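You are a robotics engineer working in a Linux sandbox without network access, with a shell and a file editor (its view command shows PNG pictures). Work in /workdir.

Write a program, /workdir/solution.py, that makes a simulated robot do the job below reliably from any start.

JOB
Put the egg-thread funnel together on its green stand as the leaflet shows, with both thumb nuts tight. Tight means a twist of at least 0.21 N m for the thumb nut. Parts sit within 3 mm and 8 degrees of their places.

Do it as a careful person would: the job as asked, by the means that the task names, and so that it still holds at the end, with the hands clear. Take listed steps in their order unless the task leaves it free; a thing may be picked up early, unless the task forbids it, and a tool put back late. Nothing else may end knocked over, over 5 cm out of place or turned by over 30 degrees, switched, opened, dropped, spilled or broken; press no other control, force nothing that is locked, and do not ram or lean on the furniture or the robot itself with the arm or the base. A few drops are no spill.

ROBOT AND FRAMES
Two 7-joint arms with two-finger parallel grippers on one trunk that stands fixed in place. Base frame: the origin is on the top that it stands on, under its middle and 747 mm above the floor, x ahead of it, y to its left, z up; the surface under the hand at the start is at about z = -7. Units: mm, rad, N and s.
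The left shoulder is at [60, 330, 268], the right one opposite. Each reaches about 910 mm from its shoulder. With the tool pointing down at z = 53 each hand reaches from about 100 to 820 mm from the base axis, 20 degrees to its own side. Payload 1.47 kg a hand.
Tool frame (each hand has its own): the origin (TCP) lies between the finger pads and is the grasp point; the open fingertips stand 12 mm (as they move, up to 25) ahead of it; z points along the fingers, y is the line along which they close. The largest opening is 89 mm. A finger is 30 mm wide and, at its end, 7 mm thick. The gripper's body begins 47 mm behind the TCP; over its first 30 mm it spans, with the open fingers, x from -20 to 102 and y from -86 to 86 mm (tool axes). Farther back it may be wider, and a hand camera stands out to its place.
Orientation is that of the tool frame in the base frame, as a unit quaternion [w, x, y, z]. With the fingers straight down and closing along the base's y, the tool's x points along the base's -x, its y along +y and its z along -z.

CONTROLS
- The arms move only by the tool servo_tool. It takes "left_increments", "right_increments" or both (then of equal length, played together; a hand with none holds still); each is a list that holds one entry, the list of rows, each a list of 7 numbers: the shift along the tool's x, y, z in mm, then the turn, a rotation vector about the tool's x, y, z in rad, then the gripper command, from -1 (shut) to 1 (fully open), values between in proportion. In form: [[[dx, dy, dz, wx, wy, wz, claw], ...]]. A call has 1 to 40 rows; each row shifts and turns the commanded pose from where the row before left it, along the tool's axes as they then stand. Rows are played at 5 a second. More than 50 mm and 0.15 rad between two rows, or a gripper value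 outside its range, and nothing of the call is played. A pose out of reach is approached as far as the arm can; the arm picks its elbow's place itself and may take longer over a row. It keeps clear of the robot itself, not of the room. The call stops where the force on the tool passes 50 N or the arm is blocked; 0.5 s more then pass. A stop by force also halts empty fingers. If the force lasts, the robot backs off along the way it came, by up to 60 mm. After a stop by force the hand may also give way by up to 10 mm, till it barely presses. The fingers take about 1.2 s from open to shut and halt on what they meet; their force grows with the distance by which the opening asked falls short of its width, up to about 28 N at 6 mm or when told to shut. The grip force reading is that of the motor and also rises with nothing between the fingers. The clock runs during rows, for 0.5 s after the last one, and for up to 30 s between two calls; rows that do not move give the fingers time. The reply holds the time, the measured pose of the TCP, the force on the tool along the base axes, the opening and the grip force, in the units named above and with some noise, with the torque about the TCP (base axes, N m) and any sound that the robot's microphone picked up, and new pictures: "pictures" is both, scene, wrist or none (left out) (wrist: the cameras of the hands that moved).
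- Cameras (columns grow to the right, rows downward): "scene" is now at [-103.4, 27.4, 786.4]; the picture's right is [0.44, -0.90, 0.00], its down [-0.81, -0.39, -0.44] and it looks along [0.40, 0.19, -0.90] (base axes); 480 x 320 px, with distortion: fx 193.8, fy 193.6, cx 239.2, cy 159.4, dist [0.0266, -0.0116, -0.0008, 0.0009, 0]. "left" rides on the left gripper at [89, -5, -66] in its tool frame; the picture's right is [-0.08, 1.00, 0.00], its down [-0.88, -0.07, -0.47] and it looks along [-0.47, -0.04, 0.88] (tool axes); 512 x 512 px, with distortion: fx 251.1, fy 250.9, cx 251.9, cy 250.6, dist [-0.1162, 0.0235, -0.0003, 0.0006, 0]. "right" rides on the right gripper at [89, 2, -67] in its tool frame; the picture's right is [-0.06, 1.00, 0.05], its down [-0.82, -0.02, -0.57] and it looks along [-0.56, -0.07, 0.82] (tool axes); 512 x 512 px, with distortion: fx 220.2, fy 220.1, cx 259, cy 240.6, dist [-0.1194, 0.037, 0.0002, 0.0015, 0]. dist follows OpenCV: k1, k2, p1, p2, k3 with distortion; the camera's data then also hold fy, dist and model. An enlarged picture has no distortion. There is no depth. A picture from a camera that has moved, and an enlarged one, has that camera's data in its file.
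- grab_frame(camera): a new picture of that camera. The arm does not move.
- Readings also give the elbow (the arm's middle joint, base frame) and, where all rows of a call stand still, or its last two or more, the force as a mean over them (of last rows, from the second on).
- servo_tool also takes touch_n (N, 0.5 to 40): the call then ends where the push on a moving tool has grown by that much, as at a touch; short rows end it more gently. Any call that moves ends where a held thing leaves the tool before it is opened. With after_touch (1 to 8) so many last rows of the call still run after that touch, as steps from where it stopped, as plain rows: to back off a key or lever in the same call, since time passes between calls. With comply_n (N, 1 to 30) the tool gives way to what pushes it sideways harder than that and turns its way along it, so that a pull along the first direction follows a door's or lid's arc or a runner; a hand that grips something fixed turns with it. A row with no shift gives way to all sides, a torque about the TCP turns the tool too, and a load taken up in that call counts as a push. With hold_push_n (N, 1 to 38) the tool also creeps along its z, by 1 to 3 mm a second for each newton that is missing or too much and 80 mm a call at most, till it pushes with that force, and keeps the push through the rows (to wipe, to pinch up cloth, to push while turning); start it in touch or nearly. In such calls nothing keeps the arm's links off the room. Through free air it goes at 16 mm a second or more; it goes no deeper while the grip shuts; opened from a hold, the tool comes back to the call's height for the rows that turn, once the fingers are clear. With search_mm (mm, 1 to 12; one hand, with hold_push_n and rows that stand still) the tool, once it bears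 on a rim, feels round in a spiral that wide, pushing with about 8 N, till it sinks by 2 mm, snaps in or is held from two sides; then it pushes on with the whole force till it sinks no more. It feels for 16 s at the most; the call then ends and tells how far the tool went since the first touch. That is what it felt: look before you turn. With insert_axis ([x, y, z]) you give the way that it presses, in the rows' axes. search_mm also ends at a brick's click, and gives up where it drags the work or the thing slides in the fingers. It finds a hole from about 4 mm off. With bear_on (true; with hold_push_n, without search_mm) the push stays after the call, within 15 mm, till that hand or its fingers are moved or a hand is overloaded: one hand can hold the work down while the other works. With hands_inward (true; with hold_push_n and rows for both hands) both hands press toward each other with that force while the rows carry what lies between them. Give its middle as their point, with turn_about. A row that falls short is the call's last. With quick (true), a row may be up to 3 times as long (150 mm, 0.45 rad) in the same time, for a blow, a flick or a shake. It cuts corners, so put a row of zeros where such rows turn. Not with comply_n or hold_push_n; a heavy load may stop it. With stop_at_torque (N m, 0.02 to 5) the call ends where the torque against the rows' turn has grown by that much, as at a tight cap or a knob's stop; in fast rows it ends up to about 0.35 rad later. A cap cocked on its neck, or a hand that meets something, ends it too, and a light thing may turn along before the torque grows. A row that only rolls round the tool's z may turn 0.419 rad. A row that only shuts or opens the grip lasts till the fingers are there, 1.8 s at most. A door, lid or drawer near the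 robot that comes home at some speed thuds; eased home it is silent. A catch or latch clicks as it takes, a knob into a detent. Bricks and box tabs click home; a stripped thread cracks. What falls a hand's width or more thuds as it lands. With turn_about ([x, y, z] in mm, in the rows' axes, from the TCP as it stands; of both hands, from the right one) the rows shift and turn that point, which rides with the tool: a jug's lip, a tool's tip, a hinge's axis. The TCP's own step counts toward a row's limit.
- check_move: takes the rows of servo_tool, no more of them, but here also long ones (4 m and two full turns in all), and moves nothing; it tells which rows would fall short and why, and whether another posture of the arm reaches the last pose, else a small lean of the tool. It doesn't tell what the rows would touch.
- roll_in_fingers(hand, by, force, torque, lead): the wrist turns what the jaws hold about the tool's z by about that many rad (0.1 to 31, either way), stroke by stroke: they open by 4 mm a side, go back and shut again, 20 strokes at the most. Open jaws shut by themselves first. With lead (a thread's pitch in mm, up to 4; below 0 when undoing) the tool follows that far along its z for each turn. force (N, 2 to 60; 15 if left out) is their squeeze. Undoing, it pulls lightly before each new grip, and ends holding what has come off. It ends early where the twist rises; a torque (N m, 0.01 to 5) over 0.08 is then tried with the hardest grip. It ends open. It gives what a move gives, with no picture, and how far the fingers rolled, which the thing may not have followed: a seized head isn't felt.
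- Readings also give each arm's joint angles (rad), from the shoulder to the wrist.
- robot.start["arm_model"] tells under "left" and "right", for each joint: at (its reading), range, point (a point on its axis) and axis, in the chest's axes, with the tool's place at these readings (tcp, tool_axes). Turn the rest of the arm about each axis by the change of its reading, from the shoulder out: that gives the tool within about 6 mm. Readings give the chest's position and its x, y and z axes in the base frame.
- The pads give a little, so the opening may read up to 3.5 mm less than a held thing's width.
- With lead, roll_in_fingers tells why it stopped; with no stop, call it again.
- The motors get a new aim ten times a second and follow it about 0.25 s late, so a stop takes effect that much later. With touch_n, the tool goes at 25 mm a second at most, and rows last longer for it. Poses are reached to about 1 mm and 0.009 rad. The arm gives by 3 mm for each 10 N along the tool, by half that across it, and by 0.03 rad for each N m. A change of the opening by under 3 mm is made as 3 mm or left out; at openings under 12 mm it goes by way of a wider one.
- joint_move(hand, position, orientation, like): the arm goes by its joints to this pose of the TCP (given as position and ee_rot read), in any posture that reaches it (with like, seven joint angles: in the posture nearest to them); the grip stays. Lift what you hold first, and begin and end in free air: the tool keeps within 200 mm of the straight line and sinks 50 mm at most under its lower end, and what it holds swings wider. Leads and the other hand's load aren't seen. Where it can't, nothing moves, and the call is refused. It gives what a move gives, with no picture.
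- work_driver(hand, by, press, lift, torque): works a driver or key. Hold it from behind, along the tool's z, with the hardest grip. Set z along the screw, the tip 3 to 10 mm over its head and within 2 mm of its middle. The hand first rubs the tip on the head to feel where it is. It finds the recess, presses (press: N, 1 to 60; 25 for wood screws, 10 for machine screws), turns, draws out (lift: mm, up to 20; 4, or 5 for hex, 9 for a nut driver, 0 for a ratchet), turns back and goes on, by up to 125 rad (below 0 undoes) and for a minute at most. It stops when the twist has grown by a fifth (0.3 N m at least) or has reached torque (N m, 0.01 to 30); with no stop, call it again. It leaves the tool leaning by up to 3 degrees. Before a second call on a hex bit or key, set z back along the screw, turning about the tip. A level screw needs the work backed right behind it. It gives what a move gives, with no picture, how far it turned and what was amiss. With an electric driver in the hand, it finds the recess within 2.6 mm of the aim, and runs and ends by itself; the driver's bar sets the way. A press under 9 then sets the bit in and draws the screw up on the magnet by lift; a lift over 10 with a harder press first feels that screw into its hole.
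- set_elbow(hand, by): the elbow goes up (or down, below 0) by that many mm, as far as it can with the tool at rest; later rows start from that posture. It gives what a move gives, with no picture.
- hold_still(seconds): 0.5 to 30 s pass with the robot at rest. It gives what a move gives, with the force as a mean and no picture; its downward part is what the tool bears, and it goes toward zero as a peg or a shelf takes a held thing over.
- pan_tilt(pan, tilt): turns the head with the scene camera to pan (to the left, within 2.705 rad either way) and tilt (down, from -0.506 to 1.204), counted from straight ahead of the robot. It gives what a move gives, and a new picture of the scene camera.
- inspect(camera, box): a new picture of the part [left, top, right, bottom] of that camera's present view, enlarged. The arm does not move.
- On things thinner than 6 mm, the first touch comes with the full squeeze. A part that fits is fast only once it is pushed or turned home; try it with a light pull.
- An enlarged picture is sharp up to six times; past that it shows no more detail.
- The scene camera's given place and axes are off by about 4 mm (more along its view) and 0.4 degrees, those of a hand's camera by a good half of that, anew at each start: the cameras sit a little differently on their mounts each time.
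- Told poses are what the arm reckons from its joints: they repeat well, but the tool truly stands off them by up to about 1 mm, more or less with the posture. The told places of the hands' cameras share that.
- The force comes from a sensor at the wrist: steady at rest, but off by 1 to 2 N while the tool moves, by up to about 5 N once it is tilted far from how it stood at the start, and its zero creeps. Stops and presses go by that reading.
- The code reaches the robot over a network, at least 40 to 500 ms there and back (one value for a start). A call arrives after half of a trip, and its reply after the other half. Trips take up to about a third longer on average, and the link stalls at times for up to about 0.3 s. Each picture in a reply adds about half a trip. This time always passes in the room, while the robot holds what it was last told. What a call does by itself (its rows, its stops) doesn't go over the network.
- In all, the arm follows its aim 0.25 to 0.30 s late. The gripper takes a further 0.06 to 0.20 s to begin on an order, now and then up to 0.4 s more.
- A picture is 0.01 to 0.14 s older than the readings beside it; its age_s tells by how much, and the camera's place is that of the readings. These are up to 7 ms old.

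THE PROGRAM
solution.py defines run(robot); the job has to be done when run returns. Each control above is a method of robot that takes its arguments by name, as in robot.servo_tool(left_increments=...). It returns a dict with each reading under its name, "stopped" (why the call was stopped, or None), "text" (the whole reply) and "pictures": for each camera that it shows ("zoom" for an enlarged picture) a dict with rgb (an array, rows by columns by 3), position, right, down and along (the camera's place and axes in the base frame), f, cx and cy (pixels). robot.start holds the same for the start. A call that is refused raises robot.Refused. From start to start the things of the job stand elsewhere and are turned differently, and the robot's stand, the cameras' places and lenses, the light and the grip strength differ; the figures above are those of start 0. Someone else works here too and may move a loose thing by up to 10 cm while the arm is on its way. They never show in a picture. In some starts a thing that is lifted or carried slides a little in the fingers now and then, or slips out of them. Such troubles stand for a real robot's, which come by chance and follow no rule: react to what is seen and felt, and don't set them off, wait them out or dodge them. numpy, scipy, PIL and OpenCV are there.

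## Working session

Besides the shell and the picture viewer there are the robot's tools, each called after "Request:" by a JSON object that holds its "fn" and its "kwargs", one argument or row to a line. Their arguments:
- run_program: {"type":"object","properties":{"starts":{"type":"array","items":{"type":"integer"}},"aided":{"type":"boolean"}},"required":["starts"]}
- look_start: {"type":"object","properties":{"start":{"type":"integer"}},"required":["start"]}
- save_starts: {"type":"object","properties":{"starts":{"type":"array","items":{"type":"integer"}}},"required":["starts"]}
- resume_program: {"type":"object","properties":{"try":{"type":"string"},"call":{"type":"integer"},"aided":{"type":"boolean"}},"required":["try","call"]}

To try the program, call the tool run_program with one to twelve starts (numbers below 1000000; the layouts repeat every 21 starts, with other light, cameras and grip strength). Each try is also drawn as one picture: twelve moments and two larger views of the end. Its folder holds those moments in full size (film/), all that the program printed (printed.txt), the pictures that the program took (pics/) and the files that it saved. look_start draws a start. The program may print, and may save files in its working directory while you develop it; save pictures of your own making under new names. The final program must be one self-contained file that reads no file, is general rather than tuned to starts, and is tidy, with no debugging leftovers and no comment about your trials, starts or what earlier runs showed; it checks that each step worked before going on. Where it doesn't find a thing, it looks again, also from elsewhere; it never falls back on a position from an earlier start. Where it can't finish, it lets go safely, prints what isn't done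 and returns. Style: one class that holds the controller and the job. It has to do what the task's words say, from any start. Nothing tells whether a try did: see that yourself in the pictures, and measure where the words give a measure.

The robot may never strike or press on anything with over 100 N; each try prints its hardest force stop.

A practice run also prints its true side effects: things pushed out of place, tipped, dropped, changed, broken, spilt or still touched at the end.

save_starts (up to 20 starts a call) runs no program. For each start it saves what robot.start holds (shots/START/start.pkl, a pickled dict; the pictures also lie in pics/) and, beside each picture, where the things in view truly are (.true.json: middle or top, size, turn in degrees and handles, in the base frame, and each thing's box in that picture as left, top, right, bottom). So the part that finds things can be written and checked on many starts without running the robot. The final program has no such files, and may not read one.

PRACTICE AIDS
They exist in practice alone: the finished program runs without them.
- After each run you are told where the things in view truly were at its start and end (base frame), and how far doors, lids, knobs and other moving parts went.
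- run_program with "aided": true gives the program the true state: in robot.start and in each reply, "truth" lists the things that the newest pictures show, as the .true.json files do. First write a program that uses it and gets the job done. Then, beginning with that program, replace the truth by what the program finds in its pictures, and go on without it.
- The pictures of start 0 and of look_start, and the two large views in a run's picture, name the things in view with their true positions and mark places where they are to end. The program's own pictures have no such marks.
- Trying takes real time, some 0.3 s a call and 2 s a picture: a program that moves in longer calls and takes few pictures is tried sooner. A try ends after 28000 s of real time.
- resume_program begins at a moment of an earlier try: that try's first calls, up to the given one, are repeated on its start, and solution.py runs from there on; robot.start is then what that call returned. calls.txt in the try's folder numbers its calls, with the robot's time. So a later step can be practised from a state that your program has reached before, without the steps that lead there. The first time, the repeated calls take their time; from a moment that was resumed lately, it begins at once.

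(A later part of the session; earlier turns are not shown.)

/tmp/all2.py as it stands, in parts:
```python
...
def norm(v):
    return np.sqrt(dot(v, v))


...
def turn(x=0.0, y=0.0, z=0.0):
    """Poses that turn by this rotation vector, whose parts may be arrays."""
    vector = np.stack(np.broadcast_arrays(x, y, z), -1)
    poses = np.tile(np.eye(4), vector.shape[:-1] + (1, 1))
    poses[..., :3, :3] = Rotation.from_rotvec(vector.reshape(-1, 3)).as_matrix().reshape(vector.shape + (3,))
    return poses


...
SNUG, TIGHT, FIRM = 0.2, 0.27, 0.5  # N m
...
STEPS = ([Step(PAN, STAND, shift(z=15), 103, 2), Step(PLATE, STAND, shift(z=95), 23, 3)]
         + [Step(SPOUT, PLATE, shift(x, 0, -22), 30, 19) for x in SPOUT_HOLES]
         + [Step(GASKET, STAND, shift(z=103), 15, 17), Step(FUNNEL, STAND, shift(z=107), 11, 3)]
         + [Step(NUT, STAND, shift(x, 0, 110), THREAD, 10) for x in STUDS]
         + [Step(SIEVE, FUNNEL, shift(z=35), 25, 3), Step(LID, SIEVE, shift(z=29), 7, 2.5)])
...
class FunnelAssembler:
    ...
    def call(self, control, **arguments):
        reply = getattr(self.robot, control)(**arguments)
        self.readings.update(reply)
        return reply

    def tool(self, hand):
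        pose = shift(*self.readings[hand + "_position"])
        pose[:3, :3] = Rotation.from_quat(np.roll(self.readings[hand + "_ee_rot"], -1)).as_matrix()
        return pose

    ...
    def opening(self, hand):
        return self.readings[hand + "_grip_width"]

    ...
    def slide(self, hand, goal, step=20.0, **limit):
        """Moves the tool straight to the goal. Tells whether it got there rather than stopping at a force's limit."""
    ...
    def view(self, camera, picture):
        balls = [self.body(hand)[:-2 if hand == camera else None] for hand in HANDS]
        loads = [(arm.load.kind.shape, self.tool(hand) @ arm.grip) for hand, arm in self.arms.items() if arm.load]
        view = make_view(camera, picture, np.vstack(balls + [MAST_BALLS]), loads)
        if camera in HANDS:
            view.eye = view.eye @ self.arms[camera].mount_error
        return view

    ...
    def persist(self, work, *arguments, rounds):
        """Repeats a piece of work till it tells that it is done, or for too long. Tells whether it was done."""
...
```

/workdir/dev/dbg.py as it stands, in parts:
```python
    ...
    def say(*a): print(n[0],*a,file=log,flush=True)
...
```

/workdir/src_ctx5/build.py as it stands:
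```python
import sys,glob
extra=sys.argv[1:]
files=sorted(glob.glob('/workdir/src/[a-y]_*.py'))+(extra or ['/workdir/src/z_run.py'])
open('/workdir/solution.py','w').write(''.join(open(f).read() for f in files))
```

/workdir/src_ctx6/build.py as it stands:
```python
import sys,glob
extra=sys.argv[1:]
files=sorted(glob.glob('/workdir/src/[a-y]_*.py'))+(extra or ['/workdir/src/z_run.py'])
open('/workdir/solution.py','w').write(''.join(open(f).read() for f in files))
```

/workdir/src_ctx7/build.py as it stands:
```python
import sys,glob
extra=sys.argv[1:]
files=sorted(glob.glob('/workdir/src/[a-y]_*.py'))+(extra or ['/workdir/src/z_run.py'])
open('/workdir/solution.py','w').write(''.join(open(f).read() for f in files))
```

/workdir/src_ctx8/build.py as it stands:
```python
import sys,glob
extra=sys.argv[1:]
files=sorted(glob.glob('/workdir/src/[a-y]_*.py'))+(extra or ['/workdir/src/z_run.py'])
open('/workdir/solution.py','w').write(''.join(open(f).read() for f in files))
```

```bash
cd /workdir && cat src/h_plan.py; cat dev/dbg.py; cat dev/mkres.py; cat dev/x_tight.py; cat sub.py; ls dev runs | head -150 | tr '\n' ' '
```

```text
    # Planning

    def columns(self):
        """The room round the arms' columns that the robot keeps the hands out of."""
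        return [(ARM_COLUMN, shift(*arm.chain.shoulder[:2])) for arm in self.arms.values()]

    def misgivings(self, tools, *hands):
        """How often something has gone wrong for these hands at these tool poses; with another turn it counts less."""
        return sum((norm((tools - pose)[..., :3, 3]) < 30)
                   * np.where(norm((tools - pose)[..., :3, :3]).max(-1) < 0.25, 1, 0.3)
                   for hand, pose in self.failures if hand in hands)

    def stance(self, hand, path, solids):
        """The easiest clear postures along a straight path of tool poses and their cost, or None."""
        chain = self.arms[hand].chain
        joints = postures(chain, path[0])
        joints = joints[np.argsort(strain(chain, joints))[:60]]
        if not len(joints):
            return None
        room = palm_balls(60)[6:], solids, self.arms[other_hand(hand)].park_balls[0, :8]
        gaps = self.gaps(hand, joints, *room)
        costs = strain(chain, joints) + 15 / np.maximum(gaps, 1)
        handicap = max(norm(path[0, :2, 3] - chain.shoulder[:2]) - 420, 0) / 100
        handicap += 2 * self.misgivings(path[0], hand) ** 2
        for first in joints[np.argsort(costs + 1000 * (gaps < 6))[:min(np.sum(gaps >= 6), 9):3]]:
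            way = [first]
            for pose in path[1:]:
                way.append(nearest(chain, pose, way[-1]) if way[-1] is not None else None)
            if way[-1] is not None and np.abs(np.diff(way, axis=0)).max() < 0.5:
                way = np.array(way)
                gap = min(self.gaps(hand, way, *room).min(), self.park_gaps(hand, way).max() - 14)
                if gap >= 6:
                    return way, strain(chain, way).max() + 15 / gap + handicap + 3 * max(1.1 - way[:, 3].min(), 0)
        return None

    def grips(self, thing, skew):
        """Cost, tool pose and opening of each grip that has room at a thing, with the hand turned askew to it."""
        grip, near = thing.kind.grip, self.solids(thing) + self.columns()
        poses, costs = holds(grip)
        point = placed(thing.pose, grip.heights[0] * UP)[0]
        tools = shift(*point) @ turn(z=skew) @ shift(*-point) @ thing.pose @ poses
        fits = clearance(carried(poses, finger_balls(grip.width + 1)), [(thing.kind.shape, FLAT)]) > -0.5
        fits &= (tools[:, 2, 2] < -0.35) & (np.abs(tools[:, 2, 1]) < 0.3)
        if not fits.any():
            return []
        choices, tools, costs = [], tools[fits], (costs + 2 * self.misgivings(tools, *HANDS))[fits] + 6 * abs(skew)
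        for play, cost in ((16, 0), (8, 1.5), (28, 1.5), (44, 2))[:4 if skew else 2]:
            balls = carried(tools, gripping_balls(grip.width + play, grip.width))
            fingers = carried(tools, finger_balls(grip.width + play))
            clear = (clearance(balls, near) > 1.2) & (clearance(fingers, [(thing.kind.shape, thing.pose)]) > 2.5)
            total = costs + cost + 5 / np.maximum(clearance(balls, near[:2] + near[3:]), 1)
            choices += [(total[i], tools[i], grip.width + play) for i in np.flatnonzero(clear)]
        return sorted(choices, key=lambda choice: choice[0])

    def grasps(self, thing):
        """Ways to pick a thing up, roughly the best first."""
        solids = self.solids(thing)
        for cost, tool, opening in (choice for skew in thing.kind.grip.skews for choice in self.grips(thing, skew)):
            hold, balls = inverse(thing.pose) @ tool, gripping_balls(opening, thing.kind.grip.width)
            load = carried(inverse(hold), as_balls(thing.kind))
            for way in HOVER * unit(np.array([UP, UP - tool[:3, 2], -tool[:3, 2]])):
                path = shift(*np.outer(way, np.linspace(0, 1, 10))) @ tool
                if (clearance(carried(path[1:], balls), solids + self.columns()).min() > 2
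                        and clearance(carried(path[1:], load), solids).min() > -1.5):
                    for hand in HANDS:
                        found = self.stance(hand, path[::3], solids)
                        if found:
                            yield Move(hand, hold, thing.pose, opening, way, found[0], cost + found[1])
                    break

    def stroke(self, hand, joints, way=1):
        """How far an arm can roll its hand from a posture, to turn a nut down (1) or up (-1), with room to spare."""
        chain, angles, palm = self.arms[hand].chain, np.arange(-0.2, STROKE + 0.25, 0.1), palm_balls(46)
        rolled = joints + np.outer(way * chain.side * angles, np.eye(7)[6])
        free = self.gaps(hand, rolled, palm, self.solids(), MAST_BALLS) > 6
        free &= clearance(carried(forward(chain, rolled)[3], palm), self.columns()) > 4
        free &= np.abs(rolled[:, 6]) < chain.limits[6, 1] - 0.3
        return angles[np.cumprod(free[1:]).sum() * free[0]] - 0.2

    def placing(self, thing, hand, hold, seats, entry, drop):
        """The best way to bring a thing that is held like this down to one of these seats, or None."""
        grip, solids = thing.kind.grip, self.solids(thing)
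        opening = grip.width + (6 if thing.kind is SPOUT else 14)
        balls, near = gripping_balls(opening, grip.squeezed or grip.width), solids + self.columns()
        rises, best = np.arange(0, drop + 0.1, 1.5), None
        for seat in seats:
            clear = clearance(carried(shift(z=rises) @ seat @ hold, balls), near) > 0.7
            rise = rises[np.argmax(clear)]
            path = shift(z=np.linspace(rise, entry + CLEAR, 7)) @ seat @ hold
            if clear.any() and clearance(carried(path, balls), near).min() > 0.5:
                found = self.stance(hand, path[::3], solids)
                cost = found and found[1] + rise / 6 + 0.1 * found[0][0, 6] ** 2
                if found and entry and thing.kind is NUT:
                    cost += 3 * (STROKE - self.stroke(hand, found[0][0]))
                if found and (best is None or cost < best.cost):
                    best = Move(hand, hold, seat, opening, rise * UP, found[0], cost)
        return best

    def seating(self, thing, hand, hold, step):
        """The best way to seat a part that is held like this, or None. A nut must lie on the tool's axis."""
        if step.kind is NUT and (hold[2, 2] > -0.995 or norm(hold[:2, 3]) > 3):
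            return None
        yaws = np.linspace(0, 2 * np.pi, 16 if is_round(step.kind) else 2, False)
        seats = self.of_kind(step.host)[0].pose @ step.seat @ turn(z=yaws)
        return self.placing(thing, hand, hold, seats, step.entry, step.drop)

    def direct_grasp(self, thing, step, choices=4):
        """The best way to pick a part up from which it can go straight to its seat, or None."""
        plans = []
        for grasp in islice(self.grasps(thing), 60):
            seating = self.seating(thing, grasp.hand, grasp.hold, step)
            if seating:
                plans.append(grasp._replace(cost=grasp.cost + seating.cost))
            if len(plans) == choices:
                break
        return min(plans, key=lambda plan: plan.cost, default=None)

    def free_spots(self, *but):
        """Poses on the table that are far from everything and easy to reach, the best first."""
        x, y = grid(np.arange(-360, 361, 30), np.arange(-570, 571, 30))
        spots = self.table @ shift(x, y)
        room = clearance(carried(spots, np.array([(0, 0, 10, 0)])), self.solids(*but)[:2] + self.screens(*but), 130)
        reach = np.array([norm((spots[:, :3, 3] - arm.chain.shoulder)[:, :2]) for arm in self.arms.values()])
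        merit = room - 0.5 * np.abs(reach.min(0) - 370) - 0.2 * np.maximum(reach.max(0) - 650, 0)
        chosen = []
        for i in np.argsort(-merit)[:300]:
            if room[i] > 45 and all(norm((spots[i] - spot)[:3, 3]) > 100 for spot in chosen):
                chosen.append(spots[i])
        return chosen[:9]

    def laying_down(self, thing, hand, hold, step=None):
        """A way to lay a held thing on the table, or None.

        With a step it has to allow a new grip that serves the step; without one, the thing may lie on another face.
        """
        solids, held_at, best = self.solids(thing), thing.pose, None
        for tried, (rest, spot) in enumerate(product(thing.kind.rests[:1 if step else 3], self.free_spots(thing))):
            rolls = turn(z=np.linspace(0, 2 * np.pi, 8 if rest[2, 2] < 0.9 else 1, False))
            poses = spot @ turn(z=np.linspace(0, 2 * np.pi, 8, False)) @ rest
            poses = poses[clearance(carried(poses, as_balls(thing.kind)), solids[:2] + solids[3:]) > 20]
            moves = filter(None, (self.placing(thing, hand, hold, pose @ rolls, 0, 4) for pose in poses))
            for move in sorted(moves, key=lambda move: move.cost)[:4]:
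                thing.pose = levelled(thing.kind, move.pose)
                grasp = self.direct_grasp(thing, step, 2) if step else move
                thing.pose = held_at
                if grasp and (best is None or move.cost + grasp.cost < best.cost):
                    best = move._replace(cost=move.cost + grasp.cost)
            if best and (best.cost < 9 or tried >= 4):
                break
        return best

    def plan_grasp(self, thing, step):
        """A way to pick a part up, for its seat if that is easy enough and else for laying it down anew, or None."""
        grasp = self.direct_grasp(thing, step)
        if grasp is None or grasp.cost > 10:
            others = sorted(islice(self.grasps(thing), 8), key=lambda move: move.cost)
            for purpose, other in product((step,) if grasp else (step, None), others):
                worth_it = grasp is None or other.cost < grasp.cost - 7
                if worth_it and self.laying_down(thing, other.hand, other.hold, purpose):
                    return other
        return grasp

    def prods(self, thing, opening, count=4000):
        """Those of so many random tool poses in which a fingertip would cut into a thing but nothing else."""
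        yaw, pitch, roll = (self.random.uniform(*span, count) for span in ((0, 2 * np.pi), (-0.3, 1.3), (-0.6, 0.6)))
        tools = turn(z=yaw) @ turn(x=np.pi + roll) @ turn(y=pitch)
        corners = placed(tools, np.array(grid((-15, 15), (-opening / 2 - 4, opening / 2 + 4), fingertip(opening))).T)
        spots = self.random.normal(self.random.choice(placed(thing.pose, skin(thing.kind.shape, 12)), count), 5)
        spots[:, 2] = lowest(thing) + 2 + self.random.exponential(3, count)
        tools = shift(*(spots - corners[np.arange(count), corners[..., 2].argmin(1)]).T) @ tools
        tools = tools[clearance(carried(tools, finger_balls(opening)), [(thing.kind.shape, thing.pose)], 0.0) < -3]
        return tools[clearance(carried(tools, hand_balls(opening)), self.solids(thing) + self.columns(), 2.0) > 1]

    def pushes(self, thing, opening):
        """Tool poses beside a thing with level shifts that push it, first in the directions with the most room."""
        near, own, balls = self.solids(thing) + self.columns(), [(thing.kind.shape, thing.pose)], hand_balls(opening)
        rims = carried(shift(z=3) @ thing.pose, as_balls(thing.kind))
        prods = np.concatenate([self.prods(thing, opening)[:200] for _ in range(15)])
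        aheads = turn(z=self.random.uniform(0, 1) + np.linspace(0, 2 * np.pi, 40, False))[:, :3, 0]
        aheads = aheads[np.all(np.abs(local(self.table, middle(thing) + 130 * aheads)[:, :2]) < WHOLE_TABLE, 1)]
        tracks = shift(*(aheads.T[..., None] * np.arange(0, 250, 7)))
        rooms = clearance(carried(tracks, rims), near[:2] + near[3:])
        prospects = np.max(rooms + 6 * np.minimum.accumulate(rooms, 1) - np.arange(tracks.shape[1]), 1)
        for track in tracks[np.argsort(-prospects)[:8 + thing.tries], :11]:
            tools = np.concatenate([inverse(back) @ prods for back in track[1:4]])
            tools = tools[clearance(carried(tools, finger_balls(opening)), own, 3.0) > 1.5]
            for tool in tools[clearance(carried(tools, balls), near, 2.0) > 1][:30]:
                steps = np.cumprod(clearance(carried(track @ tool, balls), near, 2.0) > 1).sum()
                if steps > 4:
                    yield tool, track[steps - 1]

    def plan_push(self, thing, opening):
        """A way to reach in beside a thing that has no room for a grip, and the shift that pushes it out."""
        for tool, push in self.pushes(thing, opening):
            way = -HOVER * tool[:3, 2]
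            path = shift(*np.outer(way, np.linspace(0, 1, 10))) @ tool
            if clearance(carried(path, hand_balls(opening)), self.solids() + self.columns()).min() > 1:
                for hand in HANDS:
                    found = self.stance(hand, np.array([push @ tool, *path[::3]]), self.solids(thing))
                    if found and found[1] < 8:
                        return Move(hand, inverse(thing.pose) @ tool, thing.pose, opening, way, *found), push
        raise RuntimeError(f"no grip for the {thing.kind.name}")


def run(robot):
    import pickle,time,traceback,copy,sys
    np.set_printoptions(precision=1,suppress=True,linewidth=200)
    RES=globals().get('RESUME')
    if RES:
        robot.start.update({k:v for k,v in RES['start'].items() if k not in robot.start or k=='pictures'})
    job=FunnelAssembler(robot); truth={}; log=open('log.txt','w'); n=[RES['n'] if RES else 0]; shots=[0]; fits=[]; allviews=[]
    NAME={'funnel':'copper funnel','spout':'brass spout','sieve':'yolk sieve','lid':'funnel lid','stand':'funnel stand'}
    def say(*a): print(n[0],*a,file=log,flush=True)
    call=job.call; hops=[]
    def spy(control,**a):
        before=job.joints(a['hand']) if 'hand' in a else None
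        try: r=call(control,**a)
        except robot.Refused as e: say('  REFUSED',control,str(e)[:150]); raise
        n[0]+=1
        if r.get('truth') is not None and r.get('pictures'): truth['now']=r['truth']
        if r.get('stopped') and 'changed by as much' not in r['stopped']: say('  STOP',control,r['stopped'][:200])
        if control=='joint_move': hops.append((n[0],a['hand'],before,a['like'],job.joints(a['hand'])))
        if control=='roll_in_fingers': say('  roll [',a['by'],r.get('fingers rolled'),r.get('strokes'),']',job.tool(a['hand'])[:3,3],job.joints(a['hand']),'w',job.opening(a['hand']),r[a['hand']+'_wrist_torque'])
        for line in (r.get('text') or '').split('\n'):
            if 'out of reach' in line: say('  SHORT',line[:250])
            if 'sound' in line or 'heard' in line or 'microphone' in line: say('  SOUND',line[:150])
        return r
    job.call=spy
    def err(th):
        tr=[t for t in truth.get('now',[]) if t['name']==NAME.get(th.kind.name,th.kind.name)]
        if not tr: return ''
        t=min(tr,key=lambda t:norm(middle(th)-t['centre']))
        return 'err %s tilt %.1f/%s'%(middle(th)-t['centre'],np.degrees(np.arccos(min(th.pose[2,2],1))),t['tilt'])
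    view=job.view
    def spy_view(camera,picture):
        v=view(camera,picture); v.file=shots[0]; shots[0]+=1; v.truth=truth.get('now'); v.n=n[0]
        allviews.append(dict({k:x for k,x in vars(v).items() if k not in('tone','hue','free','loads')},loads=[(plain_shape(sh),P) for sh,P in v.loads])); return v
    job.view=spy_view
    def plain_shape(sh): return [tuple(b) for b in sh]
    def state():
        idx=lambda t:next(i for i,o in enumerate(job.things) if o is t)
        return dict(things=[(t.kind.name,t.pose.copy(),t.seated,t.tries) for t in job.things],lost=[(t.kind.name,t.pose.copy()) for t in job.lost],failures=list(job.failures),table=job.table.copy(),readings={k:v for k,v in job.readings.items() if k not in('pictures','truth','text')},
          arms={h:dict(aim=a.aim,claw=a.claw,grip=a.grip,sure=a.sure,load=idx(a.load) if a.load else None,mount=a.mount,mount_error=a.mount_error,way_out=a.way_out) for h,a in job.arms.items()},truth=truth.get('now'))
    states={}
    plain=globals()['fit']; plain_best=globals()['best_fit']
    def note(who,before,th,views,scene,slack,rest,spreads=None):
        fits.append(dict(n=n[0],who=who,name=th.kind.name,shape=plain_shape(th.kind.shape),before=before,after=th.pose.copy(),support=th.support,scene=[(plain_shape(sh),P) for sh,P in scene],slack=slack,spreads=spreads,rest=rest,
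            views=[dict({k:x for k,x in vars(v).items() if k not in('tone','hue','free','loads')},loads=[(plain_shape(sh),P) for sh,P in v.loads]) for v in views]))
        if who!='candidates': say('  fit',who,th.kind.name,'sup %.2f'%th.support,'moved',middle(th)-middle(make_thing(th.kind,before)),np.degrees(turn_vector(th.pose@inverse(before))),err(th))
    def spy_fit(things,views,scene,slack,spreads,*a,**k):
        before=things[0].pose.copy(); r=plain(things,views,scene,slack,spreads,*a,**k); who=sys._getframe(1).f_code.co_name
        if job.surveyed and len(things)==1 and who!='best_fit': note(who,before,things[0],views,scene,slack,a,spreads)
        return r
    def spy_best(kind,poses,views,scene,slack,*a,**k):
        th=plain_best(kind,poses,views,scene,slack,*a,**k); note(sys._getframe(1).f_code.co_name,poses[0],th,views,scene,slack,a); return th
    globals()['fit']=spy_fit; globals()['best_fit']=spy_best
    def wrap(name,info):
        f=getattr(job,name)
        def g(*a,**k):
            say(name,info(*a),'t %.0f'%job.readings['clock']); states[(n[0],name)]=state()
            try: return f(*a,**k)
            except RuntimeError as e:
                if name in('do_step','take_stock','leave'): say('  ERROR',e); states[(n[0],'error')]=state()
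                raise
        setattr(job,name,g)
    pit=lambda T:'p%.0f'%np.degrees(np.arcsin(np.clip(T[2,0],-1,1)))
    wrap('pick',lambda t,g:'%s %s %s %s c%.1f w%.0f'%(t.kind.name,middle(t),g.hand,pit(t.pose@g.hold),g.cost,g.opening))
    wrap('push',lambda t,m,p:'%s %s %s %s w%.0f by %s'%(t.kind.name,middle(t),m.hand,(t.pose@m.hold)[:3,2],m.opening,p[:3,3]))
    wrap('seat',lambda m,s:'%s %s ^%.0f'%(s.kind.name,pit(m.pose@m.hold),m.way[2]))
    wrap('lay_down',lambda h,s=None:h)
    wrap('feel_table',lambda:job.table[2,3])
    wrap('take_stock',lambda:'')
    wrap('leave',lambda h:h)
    wrap('find_again',lambda k,p=None:k.name)
    wrap('find_assembly',lambda:'')
    ch=job.check_hold
    def spy_hold(h):
        if job.arms[h].load.kind is GASKET: say('  hold w %.1f f %.1f'%(job.opening(h),job.readings[h+'_finger_force']))
        ch(h)
    job.check_hold=spy_hold
    ad=job.adopt
    def spy_adopt(c,k):
        r=ad(c,k)
        if job.surveyed: say('  adopt',[('%.2f'%a,middle(t).round().tolist(),any(t is x for x in r)) for a,t in sorted(c,key=lambda p:-p[0])[:4]],[err(t) for t in r])
        return r
    job.adopt=spy_adopt
    fa=job.find_again; misses=[0]
    def spy_find(*a):
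        k=len(job.things); fa(*a); misses[0]+=len(job.things)==k
        if misses[0]>=2: raise KeyError('dev stop: not found twice')
    job.find_again=spy_find
    sl=job.slide
    strokes=[0]
    def spy_slide(h,goal,step=20.0,**k):
        r=sl(h,goal,step,**k)
        if 'stop_at_torque' in k:
            strokes[0]+=1
            if not r or strokes[0]%8==1: say('  roll [',strokes[0],r,job.tool(h)[:3,3],job.joints(h),job.readings[h+'_ft_force'],job.readings[h+'_wrist_torque'])
            if not r: strokes[0]=0
        if sys._getframe(1).f_code.co_name=='tighten': say('  tighten',job.readings[h+'_wrist_torque'])
        if k.get('touch_n')==3: say('  lower left %.1f'%(job.tool(h)-goal)[2,3],r,job.readings[h+'_ft_force'],job.readings[h+'_wrist_torque'])
        return r
    job.slide=spy_slide
    wrap('calibrate',lambda *a:'%.1f %d things'%(job.table[2,3],len(job.things)))
    wrap('do_step',lambda s:s.kind.name)
    wrap('let_go',lambda h,o:'w %.1f f %.1f z %.1f'%(job.opening(h),job.readings[h+'_finger_force'],(job.tool(h)@job.arms[h].grip)[2,3]-job.table[2,3]))
    if RES:
        K={k.name:k for k in INVENTORY}; S=RES['state']; job.table=S['table']; job.surveyed=True; job.choose_parks(); job.failures=S['failures']
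        for name,P,seated,tries in S['things']:
            t=make_thing(K[name],P); t.seated=seated; t.tries=min(tries,1); job.things.append(t)
        job.lost=[make_thing(K[name],P) for name,P in S['lost']]
        for h,a in S['arms'].items():
            vars(job.arms[h]).update(a); job.arms[h].load=None if a['load'] is None else job.things[a['load']]
        job.take_stock=lambda:True
        del STEPS[:sum(t.seated for t in job.things)]
        if RES.get('steps'): del STEPS[RES['steps']:]
    try:
        if RES and RES.get('code'): exec(RES['code'],dict(globals(),job=job,say=say,robot=robot,truth=truth))
        else: job.assemble()
    except Exception: print(traceback.format_exc()[-1500:]); say(traceback.format_exc())
    start={k:v for k,v in robot.start.items() if k in('arm_model','chest position')}
    start['pictures']={h:{k:(v if k!='rgb' else v.shape) for k,v in robot.start['pictures'][h].items()} for h in HANDS}
    pickle.dump(dict(views=allviews,hops=hops,states=states,fits=fits,start=start),open('dbg.pkl','wb'))
    print('calls',n[0],'clock',job.readings['clock'])
# usage: mkres.py run n [steps | code.py]  -> solution.py that resumes from the state logged at call n
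import sys,pickle,base64,glob,os,numpy as np
run,n=sys.argv[1],int(sys.argv[2]); D=pickle.load(open(f'/workdir/runs/{run}/dbg.pkl','rb'))
keys=[k for k in D['states'] if k[0]==n]; key=([k for k in keys if k[1]=='do_step'] or keys)[0]; print(key)
S=dict(D['states'][key]); S.pop('truth'); R=dict(n=n,state=S,start=D['start'])
if len(sys.argv)>3:
    if sys.argv[3].isdigit(): R['steps']=int(sys.argv[3])
    else: R['code']=open(sys.argv[3]).read()
open('/tmp/res.py','w').write('\n\nimport pickle,base64\nRESUME=pickle.loads(base64.b64decode(%r))\nfor _p in RESUME["start"]["pictures"].values(): _p["rgb"]=np.zeros(_p["rgb"],np.uint8)\n'%base64.b64encode(pickle.dumps(R)))
os.system('python /workdir/src/build.py /tmp/res.py /workdir/dev/dbg.py')
def peek(h,tag):
    r=job.call('hold_still',seconds=1); t1=r[h+'_wrist_torque']
    r=job.call('grab_frame',camera=h); job.view(h,r['pictures'][h]); T=job.tool(h)
    t=min([t for t in r['truth'] if t['name']=='thumb nut'],key=lambda t:norm(T[:3,3]-t['centre']))
    say('PEEK',tag,t1,'tool %.1f'%np.degrees(np.arctan2(T[1,0],T[0,0])),t['centre'],t['yaw'])
old=job.tighten
def tight(h):
    peek(h,'stop'); r=old(h); peek(h,'after %s'%r); return r
job.tighten=tight
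say('RESULT',job.persist(job.do_step,STEPS[0],rounds=3))
for t in job.of_kind(NUT): t.seated=False
say('RESULT',job.persist(job.do_step,STEPS[0],rounds=6))
say('RESULT',job.persist(job.do_step,STEPS[1],rounds=6))
def sub(f,a,b,n=1):
    f='/workdir/'+f; s=open(f).read(); assert s.count(a)>=1,(f,a); open(f,'w').write(s.replace(a,b) if n==0 else s.replace(a,b,n))


def between(f,a,b,new):
    s=open(f).read(); i=s.index(a); j=s.index(b,i) if b else len(s); open(f,'w').write(s[:i]+new+s[j:])
dev: base.py dbg.py dims.py dims2.py e1.py e2.py e3.py e4.py e5.py e6.py e7.py e8.py e9.py errs.py fake.py kin.py layouts.py lib.py meas.py mkres.py pairs.py replay.py showfit.py stats.py t1.py t10.py t11.py t2.py t3.py t4.py t5.py t6.py t7.py t8.py t9.py t_ev.py t_host.py t_ud.py t_ud2.py t_ud3.py top.py util.py vis.py worlds x_drop.py x_screw.py x_tight.py x_tumble.py  runs: 002_start1 003_start1 004_start1 006_start1 007_start1 008_start1 009_start1 010_start1 011_start10 011_start14 012_start0 012_start1 012_start2 012_start3 012_start4 012_start5 012_start6 012_start7 012_start8 012_start9 013_start10 013_start11 013_start12 013_start13 013_start14 013_start15 013_start16 013_start17 013_start18 013_start19 014_start1 014_start2 014_start5 014_start9 015_start1 015_start2 015_start5 015_start9 016_start9 017_start9 018_start9 019_start1 019_start2 019_start5 019_start9 020_start2 021_start9 022_start9 023_start9 024_start5 025_start0 025_start17 025_start19 025_start7 026_start9 027_start17 027_start19 027_start7 028_start0 028_start1 028_start10 028_start7 030_start1 031_start10 032_start10 033_start10 034_start1 034_start11 034_start13 034_start14 034_start16 034_start3 035_start14 036_start1 037_start14 038_start11 039_start11 040_start11 041_start10 041_start12 041_start14 041_start18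 041_start2 041_start4 042_start2 043_start2 044_start215 044_start216 044_start218 044_start219 044_start224 044_start225 
```

```bash
cd /workdir && for s in 215 218 219; do echo == $s; grep -n "thumb nut\|tighten\|roll \[" runs/044_start$s/log.txt | grep -v "fit " | awk '/tighten/{printf "%s ", $NF; next}{print ""; printf "%s", substr($0,1,170)" | "}' ; echo; done; ls runs/044_start215; cat runs/044_start215/printed.txt
```

```text
== 215

127:344 do_step thumb nut t 519 | 
128:344 pick thumb nut [418.8 160.6   1.1] left p0 c0.7 w46 t 519 | 
133:356 do_step thumb nut t 541 | 
134:356 seat thumb nut p-0 ^0 t 541 | 
138:369   roll [ 1 True [271.5 123.1 139.4] [ 1.2 -0.6 -0.5  2.8 -0.3  0.9 -2.3] [2.5, -4.2, -4.1] [-0.09, -0.04, 0.05] | 
139:401   roll [ 9 True [271.6 123.2 135.8] [ 1.2 -0.5 -0.4  2.8 -0.3  0.9 -2.3] [2.3, -2.5, -0.1] [0.11, 0.05, 0.04] | 
141:425   roll [ 15 False [271.3 124.  133.9] [ 0.9 -0.5 -0.1  2.8 -0.1  0.8 -1.2] [1.1, -1.3, -0.1] [0.05, -0.04, -0.18] | 0.3] 0.36] 0.28] 0.35] 0.35] 0.31] 0.34] 0.29] 0.25] 0.22] 0.24] 0.23] 0.17] 0.18] 
159:446 do_step thumb nut t 746 | 
160:446 pick thumb nut [126.8 -38.6   1.1] left p-0 c3.7 w46 t 746 | 
165:456 do_step thumb nut t 764 | 
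166:456 seat thumb nut p-0 ^0 t 764 | 
170:470   roll [ 1 True [255.3 335.  138.8] [ 1.1 -1.7 -1.   2.9 -1.   1.8 -2.4] [0.1, 0.9, -3.4] [0.05, 0.05, 0.0] | 
171:502   roll [ 9 True [254.4 334.9 135.1] [ 1.1 -1.7 -1.   3.  -1.   1.8 -2.4] [-2.4, 1.9, -0.2] [-0.05, 0.22, 0.05] | 
173:526   roll [ 15 False [254.6 334.3 133.8] [ 0.9 -1.5 -0.9  3.  -0.9  1.6 -1.2] [0.6, 1.0, 0.3] [0.03, 0.14, -0.1] | 0.23] 0.26] 0.31] 0.27] 0.36] 0.39] 0.45] 0.46] 0.47] 0.55] 0.52] 
== 218

131:361 do_step thumb nut t 595 | 
132:361 pick thumb nut [ 463.  -165.5    1.7] right p-0 c1.1 w46 t 595 | 
137:374 do_step thumb nut t 623 | 
138:374 seat thumb nut p0 ^0 t 623 | 
142:387   roll [ 1 True [272.9   0.1 140.3] [ 0.8 -0.1  0.2  2.5  0.   0.8  1.4] [-3.4, 0.8, -1.1] [0.01, 0.1, 0.02] | 
143:419   roll [ 9 True [273.    0.  137.9] [ 0.5 -0.1  0.5  2.5  0.1  0.8  1.4] [-1.5, 1.4, 1.2] [-0.01, 0.11, 0.01] | 
145:443   roll [ 15 False [273.3  -0.5 134.9] [ 0.5 -0.1  0.5  2.5  0.1  0.8  0.2] [0.6, -0.1, -0.2] [0.09, 0.12, -0.14] | 0.22] 0.17] 0.15] 0.12] 0.08] 0.18] 0.26] 0.22] 0.31] 0.34] 0.37] 0.43] 0.42] 0.39] 
161:461   roll [ 1 False [273.4  -0.5 133.9] [ 0.6 -0.1  0.4  2.5  0.1  0.8 -0.6] [0.1, -1.9, 0.8] [0.07, 0.08, -0.31] | 0.43] 0.38] 0.39] 0.37] 0.31] 0.31] 0.28] 0.23] 0.2] 0.15] 0.14] 0.09] 0.1] 0.2] 
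177:479   roll [ 1 False [273.3   0.4 133.4] [ 0.6 -0.1  0.4  2.5  0.1  0.8 -0.6] [-0.9, -0.1, 0.4] [0.0, 0.04, -0.34] | 0.45] 0.52] 0.41] 0.43] 0.37] 0.3] 0.22] 0.27] 0.25] 0.22] 0.18] 0.16] 0.12] 0.07] 
193:497   roll [ 1 False [273.2   0.7 133.7] [ 0.6 -0.1  0.4  2.5  0.1  0.8 -0.6] [-0.7, 1.0, -0.4] [0.04, 0.13, -0.38] | 0.38] 0.45] 0.54] 0.42] 0.39] 0.36] 0.33] 0.29] 0.28] 0.24] 0.19] 0.17] 0.15] 0.07] 
211:518 do_step thumb nut t 897 | 
212:518 pick thumb nut [ 518.  -222.2    1.7] right p0 c3.0 w46 t 897 | 
217:529 do_step thumb nut t 919 | 
218:529 seat thumb nut p-0 ^0 t 919 | 
222:543   roll [ 1 True [310.2 208.6 140.3] [ 1.5  0.5 -0.4  1.6  0.2  1.   2.2] [0.7, 0.9, -3.3] [0.01, 0.07, 0.0] | 
223:575   roll [ 9 True [310.1 209.1 136.8] [ 1.5  0.5 -0.4  1.6  0.2  1.   2.2] [-0.6, 2.0, -0.3] [0.07, 0.01, -0.03] | 
225:599   roll [ 15 False [310.2 208.3 134.7] [ 1.3  0.5 -0.2  1.6  0.1  1.   1. ] [0.2, -0.2, -0.2] [0.22, 0.08, -0.19] | 0.17] 0.22] 0.21] 0.28] 0.28] 0.33] 0.3] 0.4] 0.42] 0.39] 0.41] 0.47] 0.11] 0.33] 
== 219

192:491 do_step thumb nut t 793 | 
193:491 pick thumb nut [508.1 -98.    5.3] right p0 c2.5 w46 t 793 | 
198:498   ERROR the thumb nut isn't where it was | 
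199:498 do_step thumb nut t 807 | 
200:499 find_again thumb nut t 810 | 
204:520 pick thumb nut [  94.6 -189.2    5.3] left p0 c2.3 w46 t 851 | 
209:535 do_step thumb nut t 885 | 
210:535 seat thumb nut p-0 ^0 t 885 | 
214:547   roll [ 1 True [290.8  97.6 142.6] [ 1.1 -0.4 -0.3  2.7 -0.2  0.8 -1. ] [5.2, 0.1, -4.4] [0.17, 0.08, 0.02] | 
215:579   roll [ 9 True [290.7  97.7 140.7] [ 1.1 -0.4 -0.3  2.7 -0.1  0.8 -1. ] [4.1, 0.6, -0.7] [-0.05, -0.01, 0.01] | 
217:603   roll [ 15 False [289.9  97.6 139. ] [ 0.8 -0.4  0.   2.7  0.   0.8  0.1] [0.5, 1.6, -0.1] [-0.17, -0.07, -0.01] | 0.12] 0.1] 0.09] 0.26] 0.09] 0.24] 0.21] 0.46] 0.3] 0.54] 0.59] 
232:621 do_step thumb nut t 1092 | 
233:621 pick thumb nut [ 524.2 -192.9    5.3] left p-0 c4.2 w46 t 1092 | 
238:632 do_step thumb nut t 1113 | 
239:632 seat thumb nut p-0 ^0 t 1113 | 
243:646   roll [ 1 True [304.9 308.9 144.4] [ 0.6 -0.8 -0.5  2.9 -0.4  1.1 -1.4] [3.3, 2.3, -4.1] [0.0, -0.15, 0.02] | 
244:678   roll [ 9 True [305.1 308.9 140.7] [ 0.6 -0.8 -0.5  2.9 -0.4  1.  -1.5] [0.2, 5.8, -0.8] [0.16, 0.08, 0.01] | 
246:702   roll [ 15 False [304.6 308.8 137. ] [ 0.2 -0.7 -0.2  2.9 -0.1  0.9 -0.4] [0.1, 0.4, -0.6] [0.04, -0.13, -0.08] | 0.18] 0.15] 0.29] 0.37] 0.36] 0.44] 0.47] 0.53] 0.55] 
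calls.txt
dbg.pkl
film
film.png
log.txt
pics
printed.txt
solution.py
Trying again: the spout has slid in the fingers.
Trying again: the spout has slid in the fingers.
The funnel is together.
calls 598 clock 1041.8
```

```bash
cd /workdir && grep -c REFUSED runs/044_start218/log.txt; sed -n '370,380p' runs/044_start218/calls.txt | cut -c1-160; cat > dev/x_tight2.py <<'EOF'
def peek(h,tag):
    r=job.call('grab_frame',camera=h); job.view(h,r['pictures'][h]); T=job.tool(h)
    t=min([t for t in r['truth'] if t['name']=='thumb nut'],key=lambda t:norm(T[:3,3]-t['centre']))
    say('PEEK',tag,r.get(h+'_wrist_torque'),'w',job.opening(h),job.readings[h+'_finger_force'],'tool %.1f'%np.degrees(np.arctan2(T[1,0],T[0,0])),t['centre'],t['yaw'])
sl2=job.slide
def tight(h):
    peek(h,'start')
    torques=[0.0]
    while len(torques)<24 and min(torques[-2:])<FIRM:
        job.slide(h,job.arms[h].aim@turn(z=0.04)); torques.append(job.readings[h+'_wrist_torque'][2]); peek(h,torques[-1])
    count.append(1)
    return len(count)>=3
count=[]
job.tighten=tight
say('RESULT',job.persist(job.do_step,STEPS[0],rounds=3))
EOF
python dev/mkres.py 044_start218 374 dev/x_tight2.py
```

```text
3
370 616.4 s servo_tool
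371 618.3 s servo_tool
372 619.9 s servo_tool
373 621.4 s servo_tool
374 623.1 s servo_tool
375 625.7 s joint_move
376 627.9 s joint_move
377 629.3 s servo_tool
378 629.5 s grab_frame
379 630.8 s servo_tool
380 632.0 s servo_tool
(374, 'do_step')
```

Request:
{"fn": "resume_program", "kwargs": {
  "try": "044_start218",
  "call": 374,
  "aided": true
}}

```text
start 218: the program ran to its end; ended at 933 s after 225 calls; force stops 0; side effects: none; picture: runs/045_start218/film.png
truly, at the start (base frame, mm): drip pan middle [300.0, -143.0, 5.0], turned -100.0 degrees; spout plate middle [209.0, 476.0, 14.0], turned -138.0 degrees; gasket middle [277.0, 413.0, 12.0], turned -140.0 degrees; copper funnel middle [481.0, 422.0, 22.0], turned -103.0 degrees; brass spout middle [473.0, 155.0, -3.0], turned 46.0 degrees; brass spout middle [402.0, -227.0, -3.0], turned -170.0 degrees; brass spout middle [57.0, -227.0, -3.0], turned -108.0 degrees; brass spout middle [135.0, -50.0, -3.0], turned 80.0 degrees; brass spout middle [494.0, -5.0, -3.0], turned -135.0 degrees; yolk sieve middle [397.0, -67.0, 10.0], turned -81.0 degrees; funnel lid middle [423.0, -368.0, 8.0], turned 1.0 degrees; thumb nut middle [517.0, -222.0, 2.0], turned 31.0 degrees; thumb nut middle [463.0, -166.0, 2.0], turned 153.0 degrees; spout rack middle [211.0, -151.0, 18.0], turned -100.0 degrees; funnel stand middle [292.0, 104.0, 51.0], turned -100.0 degrees; leaflet middle [655.0, 51.0, 124.0], turned -103.0 degrees
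truly, at the end (base frame, mm): drip pan middle [292.0, 105.0, 19.0], turned 80.0 degrees; spout plate middle [292.0, 104.0, 91.0], turned -100.0 degrees; gasket middle [292.0, 104.0, 96.0], turned -100.0 degrees; copper funnel middle [292.0, 104.0, 128.0], turned 80.0 degrees; brass spout middle [288.0, 81.0, 85.0], turned -69.0 degrees; brass spout middle [292.0, 104.0, 85.0], turned -70.0 degrees; brass spout middle [300.0, 149.0, 85.0], turned -54.0 degrees; brass spout middle [284.0, 58.0, 85.0], turned -120.0 degrees; brass spout middle [296.0, 126.0, 85.0], turned -87.0 degrees; yolk sieve middle [397.0, -67.0, 10.0], turned -81.0 degrees; funnel lid middle [423.0, -368.0, 8.0], turned 1.0 degrees; thumb nut middle [517.0, -222.0, 2.0], turned 31.0 degrees; thumb nut middle [273.0, 0.0, 111.0], turned -77.0 degrees; funnel stand middle [292.0, 104.0, 51.0], turned -100.0 degrees; spout rack middle [211.0, -151.0, 18.0], turned -100.0 degrees; leaflet middle [655.0, 51.0, 124.0], turned -103.0 degrees
calls 599 clock 932.1
```

```bash
cd /workdir && grep "PEEK\|roll\|RESULT\|SOUND" runs/045_start218/log.txt | cut -c1-130
```

```text
387   roll [ 1 True [272.7   0.2 140.4] [ 0.7 -0.1  0.3  2.5  0.   0.8  1.4] [1.6, 5.7, -3.4] [-0.1, 0.04, 0.02]
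419   roll [ 9 True [272.7   0.1 138.2] [ 0.6 -0.1  0.4  2.5  0.1  0.8  1.4] [-0.5, 2.9, 0.0] [0.07, 0.08, 0.01]
443   roll [ 15 False [272.4  -0.7 134.7] [ 0.6 -0.1  0.4  2.5  0.1  0.8  0.1] [0.3, 0.9, -0.3] [0.12, 0.12, -0.17]
447 PEEK start None w 30.0 27.9 tool 125.3 [273.0, 0.0, 111.0] -53.0
449 PEEK 0.21 None w 30.0 28.0 tool 123.7 [273.0, 0.0, 111.0] -53.0
451 PEEK 0.15 None w 29.6 28.1 tool 121.4 [273.0, 0.0, 111.0] -53.0
453 PEEK 0.14 None w 29.6 28.5 tool 118.7 [273.0, 0.0, 111.0] -53.0
455 PEEK 0.09 None w 29.6 27.5 tool 116.2 [273.0, 0.0, 111.0] -53.0
457 PEEK 0.11 None w 29.2 28.0 tool 114.3 [273.0, 0.0, 111.0] -53.0
459 PEEK 0.14 None w 28.8 27.9 tool 112.0 [273.0, 0.0, 111.0] -53.0
461 PEEK 0.25 None w 29.2 28.2 tool 109.6 [273.0, 0.0, 111.0] -54.0
463 PEEK 0.31 None w 29.2 28.1 tool 107.5 [273.0, 0.0, 111.0] -55.0
465 PEEK 0.25 None w 29.2 28.4 tool 105.3 [273.0, 0.0, 111.0] -57.0
467 PEEK 0.29 None w 29.2 28.4 tool 103.3 [273.0, 0.0, 111.0] -58.0
469 PEEK 0.39 None w 29.2 27.9 tool 100.8 [273.0, 0.0, 111.0] -60.0
471 PEEK 0.33 None w 29.2 27.4 tool 98.8 [273.0, 0.0, 111.0] -62.0
473 PEEK 0.42 None w 29.2 27.4 tool 96.3 [273.0, 0.0, 111.0] -64.0
475 PEEK 0.43 None w 29.6 27.9 tool 94.2 [273.0, 0.0, 111.0] -65.0
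477 PEEK 0.47 None w 29.6 28.0 tool 91.9 [273.0, 0.0, 111.0] -66.0
479 PEEK 0.53 None w 29.6 28.3 tool 89.7 [273.0, 0.0, 111.0] -67.0
481 PEEK 0.34 None w 29.6 28.3 tool 87.1 [273.0, 0.0, 111.0] -67.0
483 PEEK 0.28 None w 30.0 27.9 tool 84.8 [273.0, 0.0, 111.0] -67.0
485 PEEK 0.28 None w 30.0 28.2 tool 82.5 [273.0, 0.0, 111.0] -67.0
487 PEEK 0.31 None w 30.0 27.9 tool 80.0 [273.0, 0.0, 111.0] -68.0
489 PEEK 0.28 None w 29.6 27.5 tool 77.9 [273.0, 0.0, 111.0] -68.0
491 PEEK 0.28 None w 29.6 28.4 tool 75.6 [273.0, 0.0, 111.0] -68.0
493 PEEK 0.29 None w 29.6 27.3 tool 73.4 [273.0, 0.0, 111.0] -68.0
494   roll [ 1 False [273.4   0.2 134. ] [ 0.5 -0.1  0.5  2.5  0.1  0.8  0.4] [0.7, -0.5, 0.1] [0.03, 0.07, -0.11]
498 PEEK start None w 29.2 28.1 tool 125.5 [273.0, 0.0, 111.0] -69.0
500 PEEK 0.53 None w 29.2 28.1 tool 123.9 [273.0, 0.0, 111.0] -69.0
502 PEEK 0.41 None w 29.2 27.7 tool 121.6 [273.0, 0.0, 111.0] -69.0
504 PEEK 0.31 None w 29.6 28.2 tool 119.3 [273.0, 0.0, 111.0] -69.0
506 PEEK 0.37 None w 29.6 27.4 tool 116.8 [273.0, 0.0, 111.0] -70.0
508 PEEK 0.29 None w 30.0 28.6 tool 114.6 [273.0, 0.0, 111.0] -70.0
510 PEEK 0.27 None w 30.0 27.7 tool 112.4 [273.0, 0.0, 111.0] -70.0
512 PEEK 0.23 None w 30.0 27.8 tool 109.9 [273.0, 0.0, 111.0] -70.0
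514 PEEK 0.21 None w 30.0 27.6 tool 107.6 [273.0, 0.0, 111.0] -70.0
516 PEEK 0.19 None w 30.0 28.0 tool 105.4 [273.0, 0.0, 111.0] -70.0
518 PEEK 0.16 None w 29.6 27.7 tool 102.9 [273.0, 0.0, 111.0] -70.0
520 PEEK 0.1 None w 29.6 28.7 tool 100.3 [273.0, 0.0, 111.0] -70.0
522 PEEK 0.06 None w 29.2 27.5 tool 98.3 [273.0, 0.0, 111.0] -70.0
524 PEEK 0.15 None w 29.2 27.9 tool 95.8 [273.0, 0.0, 111.0] -70.0
526 PEEK 0.22 None w 28.8 27.7 tool 93.8 [273.0, 0.0, 111.0] -71.0
528 PEEK 0.25 None w 29.2 27.9 tool 91.8 [273.0, 0.0, 111.0] -71.0
530 PEEK 0.4 None w 29.2 27.4 tool 89.5 [273.0, 0.0, 111.0] -71.0
532 PEEK 0.46 None w 29.6 27.7 tool 87.3 [273.0, 0.0, 111.0] -71.0
534 PEEK 0.42 None w 29.6 27.5 tool 85.4 [273.0, 0.0, 111.0] -72.0
536 PEEK 0.36 None w 29.6 27.8 tool 82.5 [273.0, 0.0, 111.0] -72.0
538 PEEK 0.26 None w 29.6 27.9 tool 80.2 [273.0, 0.0, 111.0] -72.0
540 PEEK 0.23 None w 30.0 27.7 tool 78.0 [273.0, 0.0, 111.0] -72.0
542 PEEK 0.3 None w 30.0 27.4 tool 75.6 [273.0, 0.0, 111.0] -73.0
544 PEEK 0.27 None w 29.6 27.3 tool 73.4 [273.0, 0.0, 111.0] -73.0
545   roll [ 1 False [272.9  -0.2 133.6] [ 0.5 -0.1  0.5  2.5  0.1  0.8  1. ] [1.0, 0.5, 0.1] [0.03, 0.04, -0.33]
549 PEEK start None w 29.2 27.9 tool 125.5 [273.0, 0.0, 111.0] -73.0
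551 PEEK 0.36 None w 29.2 28.2 tool 123.9 [273.0, 0.0, 111.0] -73.0
553 PEEK 0.43 None w 28.8 28.0 tool 121.8 [273.0, 0.0, 111.0] -74.0
555 PEEK 0.43 None w 29.2 27.9 tool 119.7 [273.0, 0.0, 111.0] -74.0
557 PEEK 0.36 None w 29.2 27.6 tool 117.1 [273.0, 0.0, 111.0] -74.0
559 PEEK 0.3 None w 29.6 27.7 tool 114.7 [273.0, 0.0, 111.0] -75.0
561 PEEK 0.35 None w 29.6 27.6 tool 112.6 [273.0, 0.0, 111.0] -75.0
563 PEEK 0.3 None w 29.6 27.9 tool 110.1 [273.0, 0.0, 111.0] -75.0
565 PEEK 0.31 None w 30.0 28.4 tool 107.7 [273.0, 0.0, 111.0] -75.0
567 PEEK 0.24 None w 30.0 28.7 tool 105.4 [273.0, 0.0, 111.0] -75.0
569 PEEK 0.23 None w 30.0 27.8 tool 103.2 [273.0, 0.0, 111.0] -75.0
571 PEEK 0.18 None w 30.0 28.1 tool 101.0 [273.0, 0.0, 111.0] -75.0
573 PEEK 0.14 None w 29.6 28.4 tool 98.3 [273.0, 0.0, 111.0] -75.0
575 PEEK 0.14 None w 29.6 27.3 tool 96.2 [273.0, 0.0, 111.0] -75.0
577 PEEK 0.07 None w 29.2 27.9 tool 93.5 [273.0, 0.0, 111.0] -75.0
579 PEEK 0.16 None w 29.2 27.7 tool 91.5 [273.0, 0.0, 111.0] -75.0
581 PEEK 0.19 None w 28.8 27.8 tool 89.3 [273.0, 0.0, 111.0] -75.0
583 PEEK 0.21 None w 29.2 28.4 tool 87.2 [273.0, 0.0, 111.0] -75.0
585 PEEK 0.35 None w 29.2 27.8 tool 85.2 [273.0, 0.0, 111.0] -76.0
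587 PEEK 0.45 None w 29.6 27.7 tool 82.9 [273.0, 0.0, 111.0] -76.0
589 PEEK 0.39 None w 29.6 27.9 tool 80.3 [273.0, 0.0, 111.0] -76.0
591 PEEK 0.35 None w 29.6 27.2 tool 78.2 [273.0, 0.0, 111.0] -76.0
593 PEEK 0.31 None w 29.6 27.8 tool 75.9 [273.0, 0.0, 111.0] -77.0
595 PEEK 0.33 None w 30.0 28.2 tool 73.6 [273.0, 0.0, 111.0] -77.0
599 RESULT True
```

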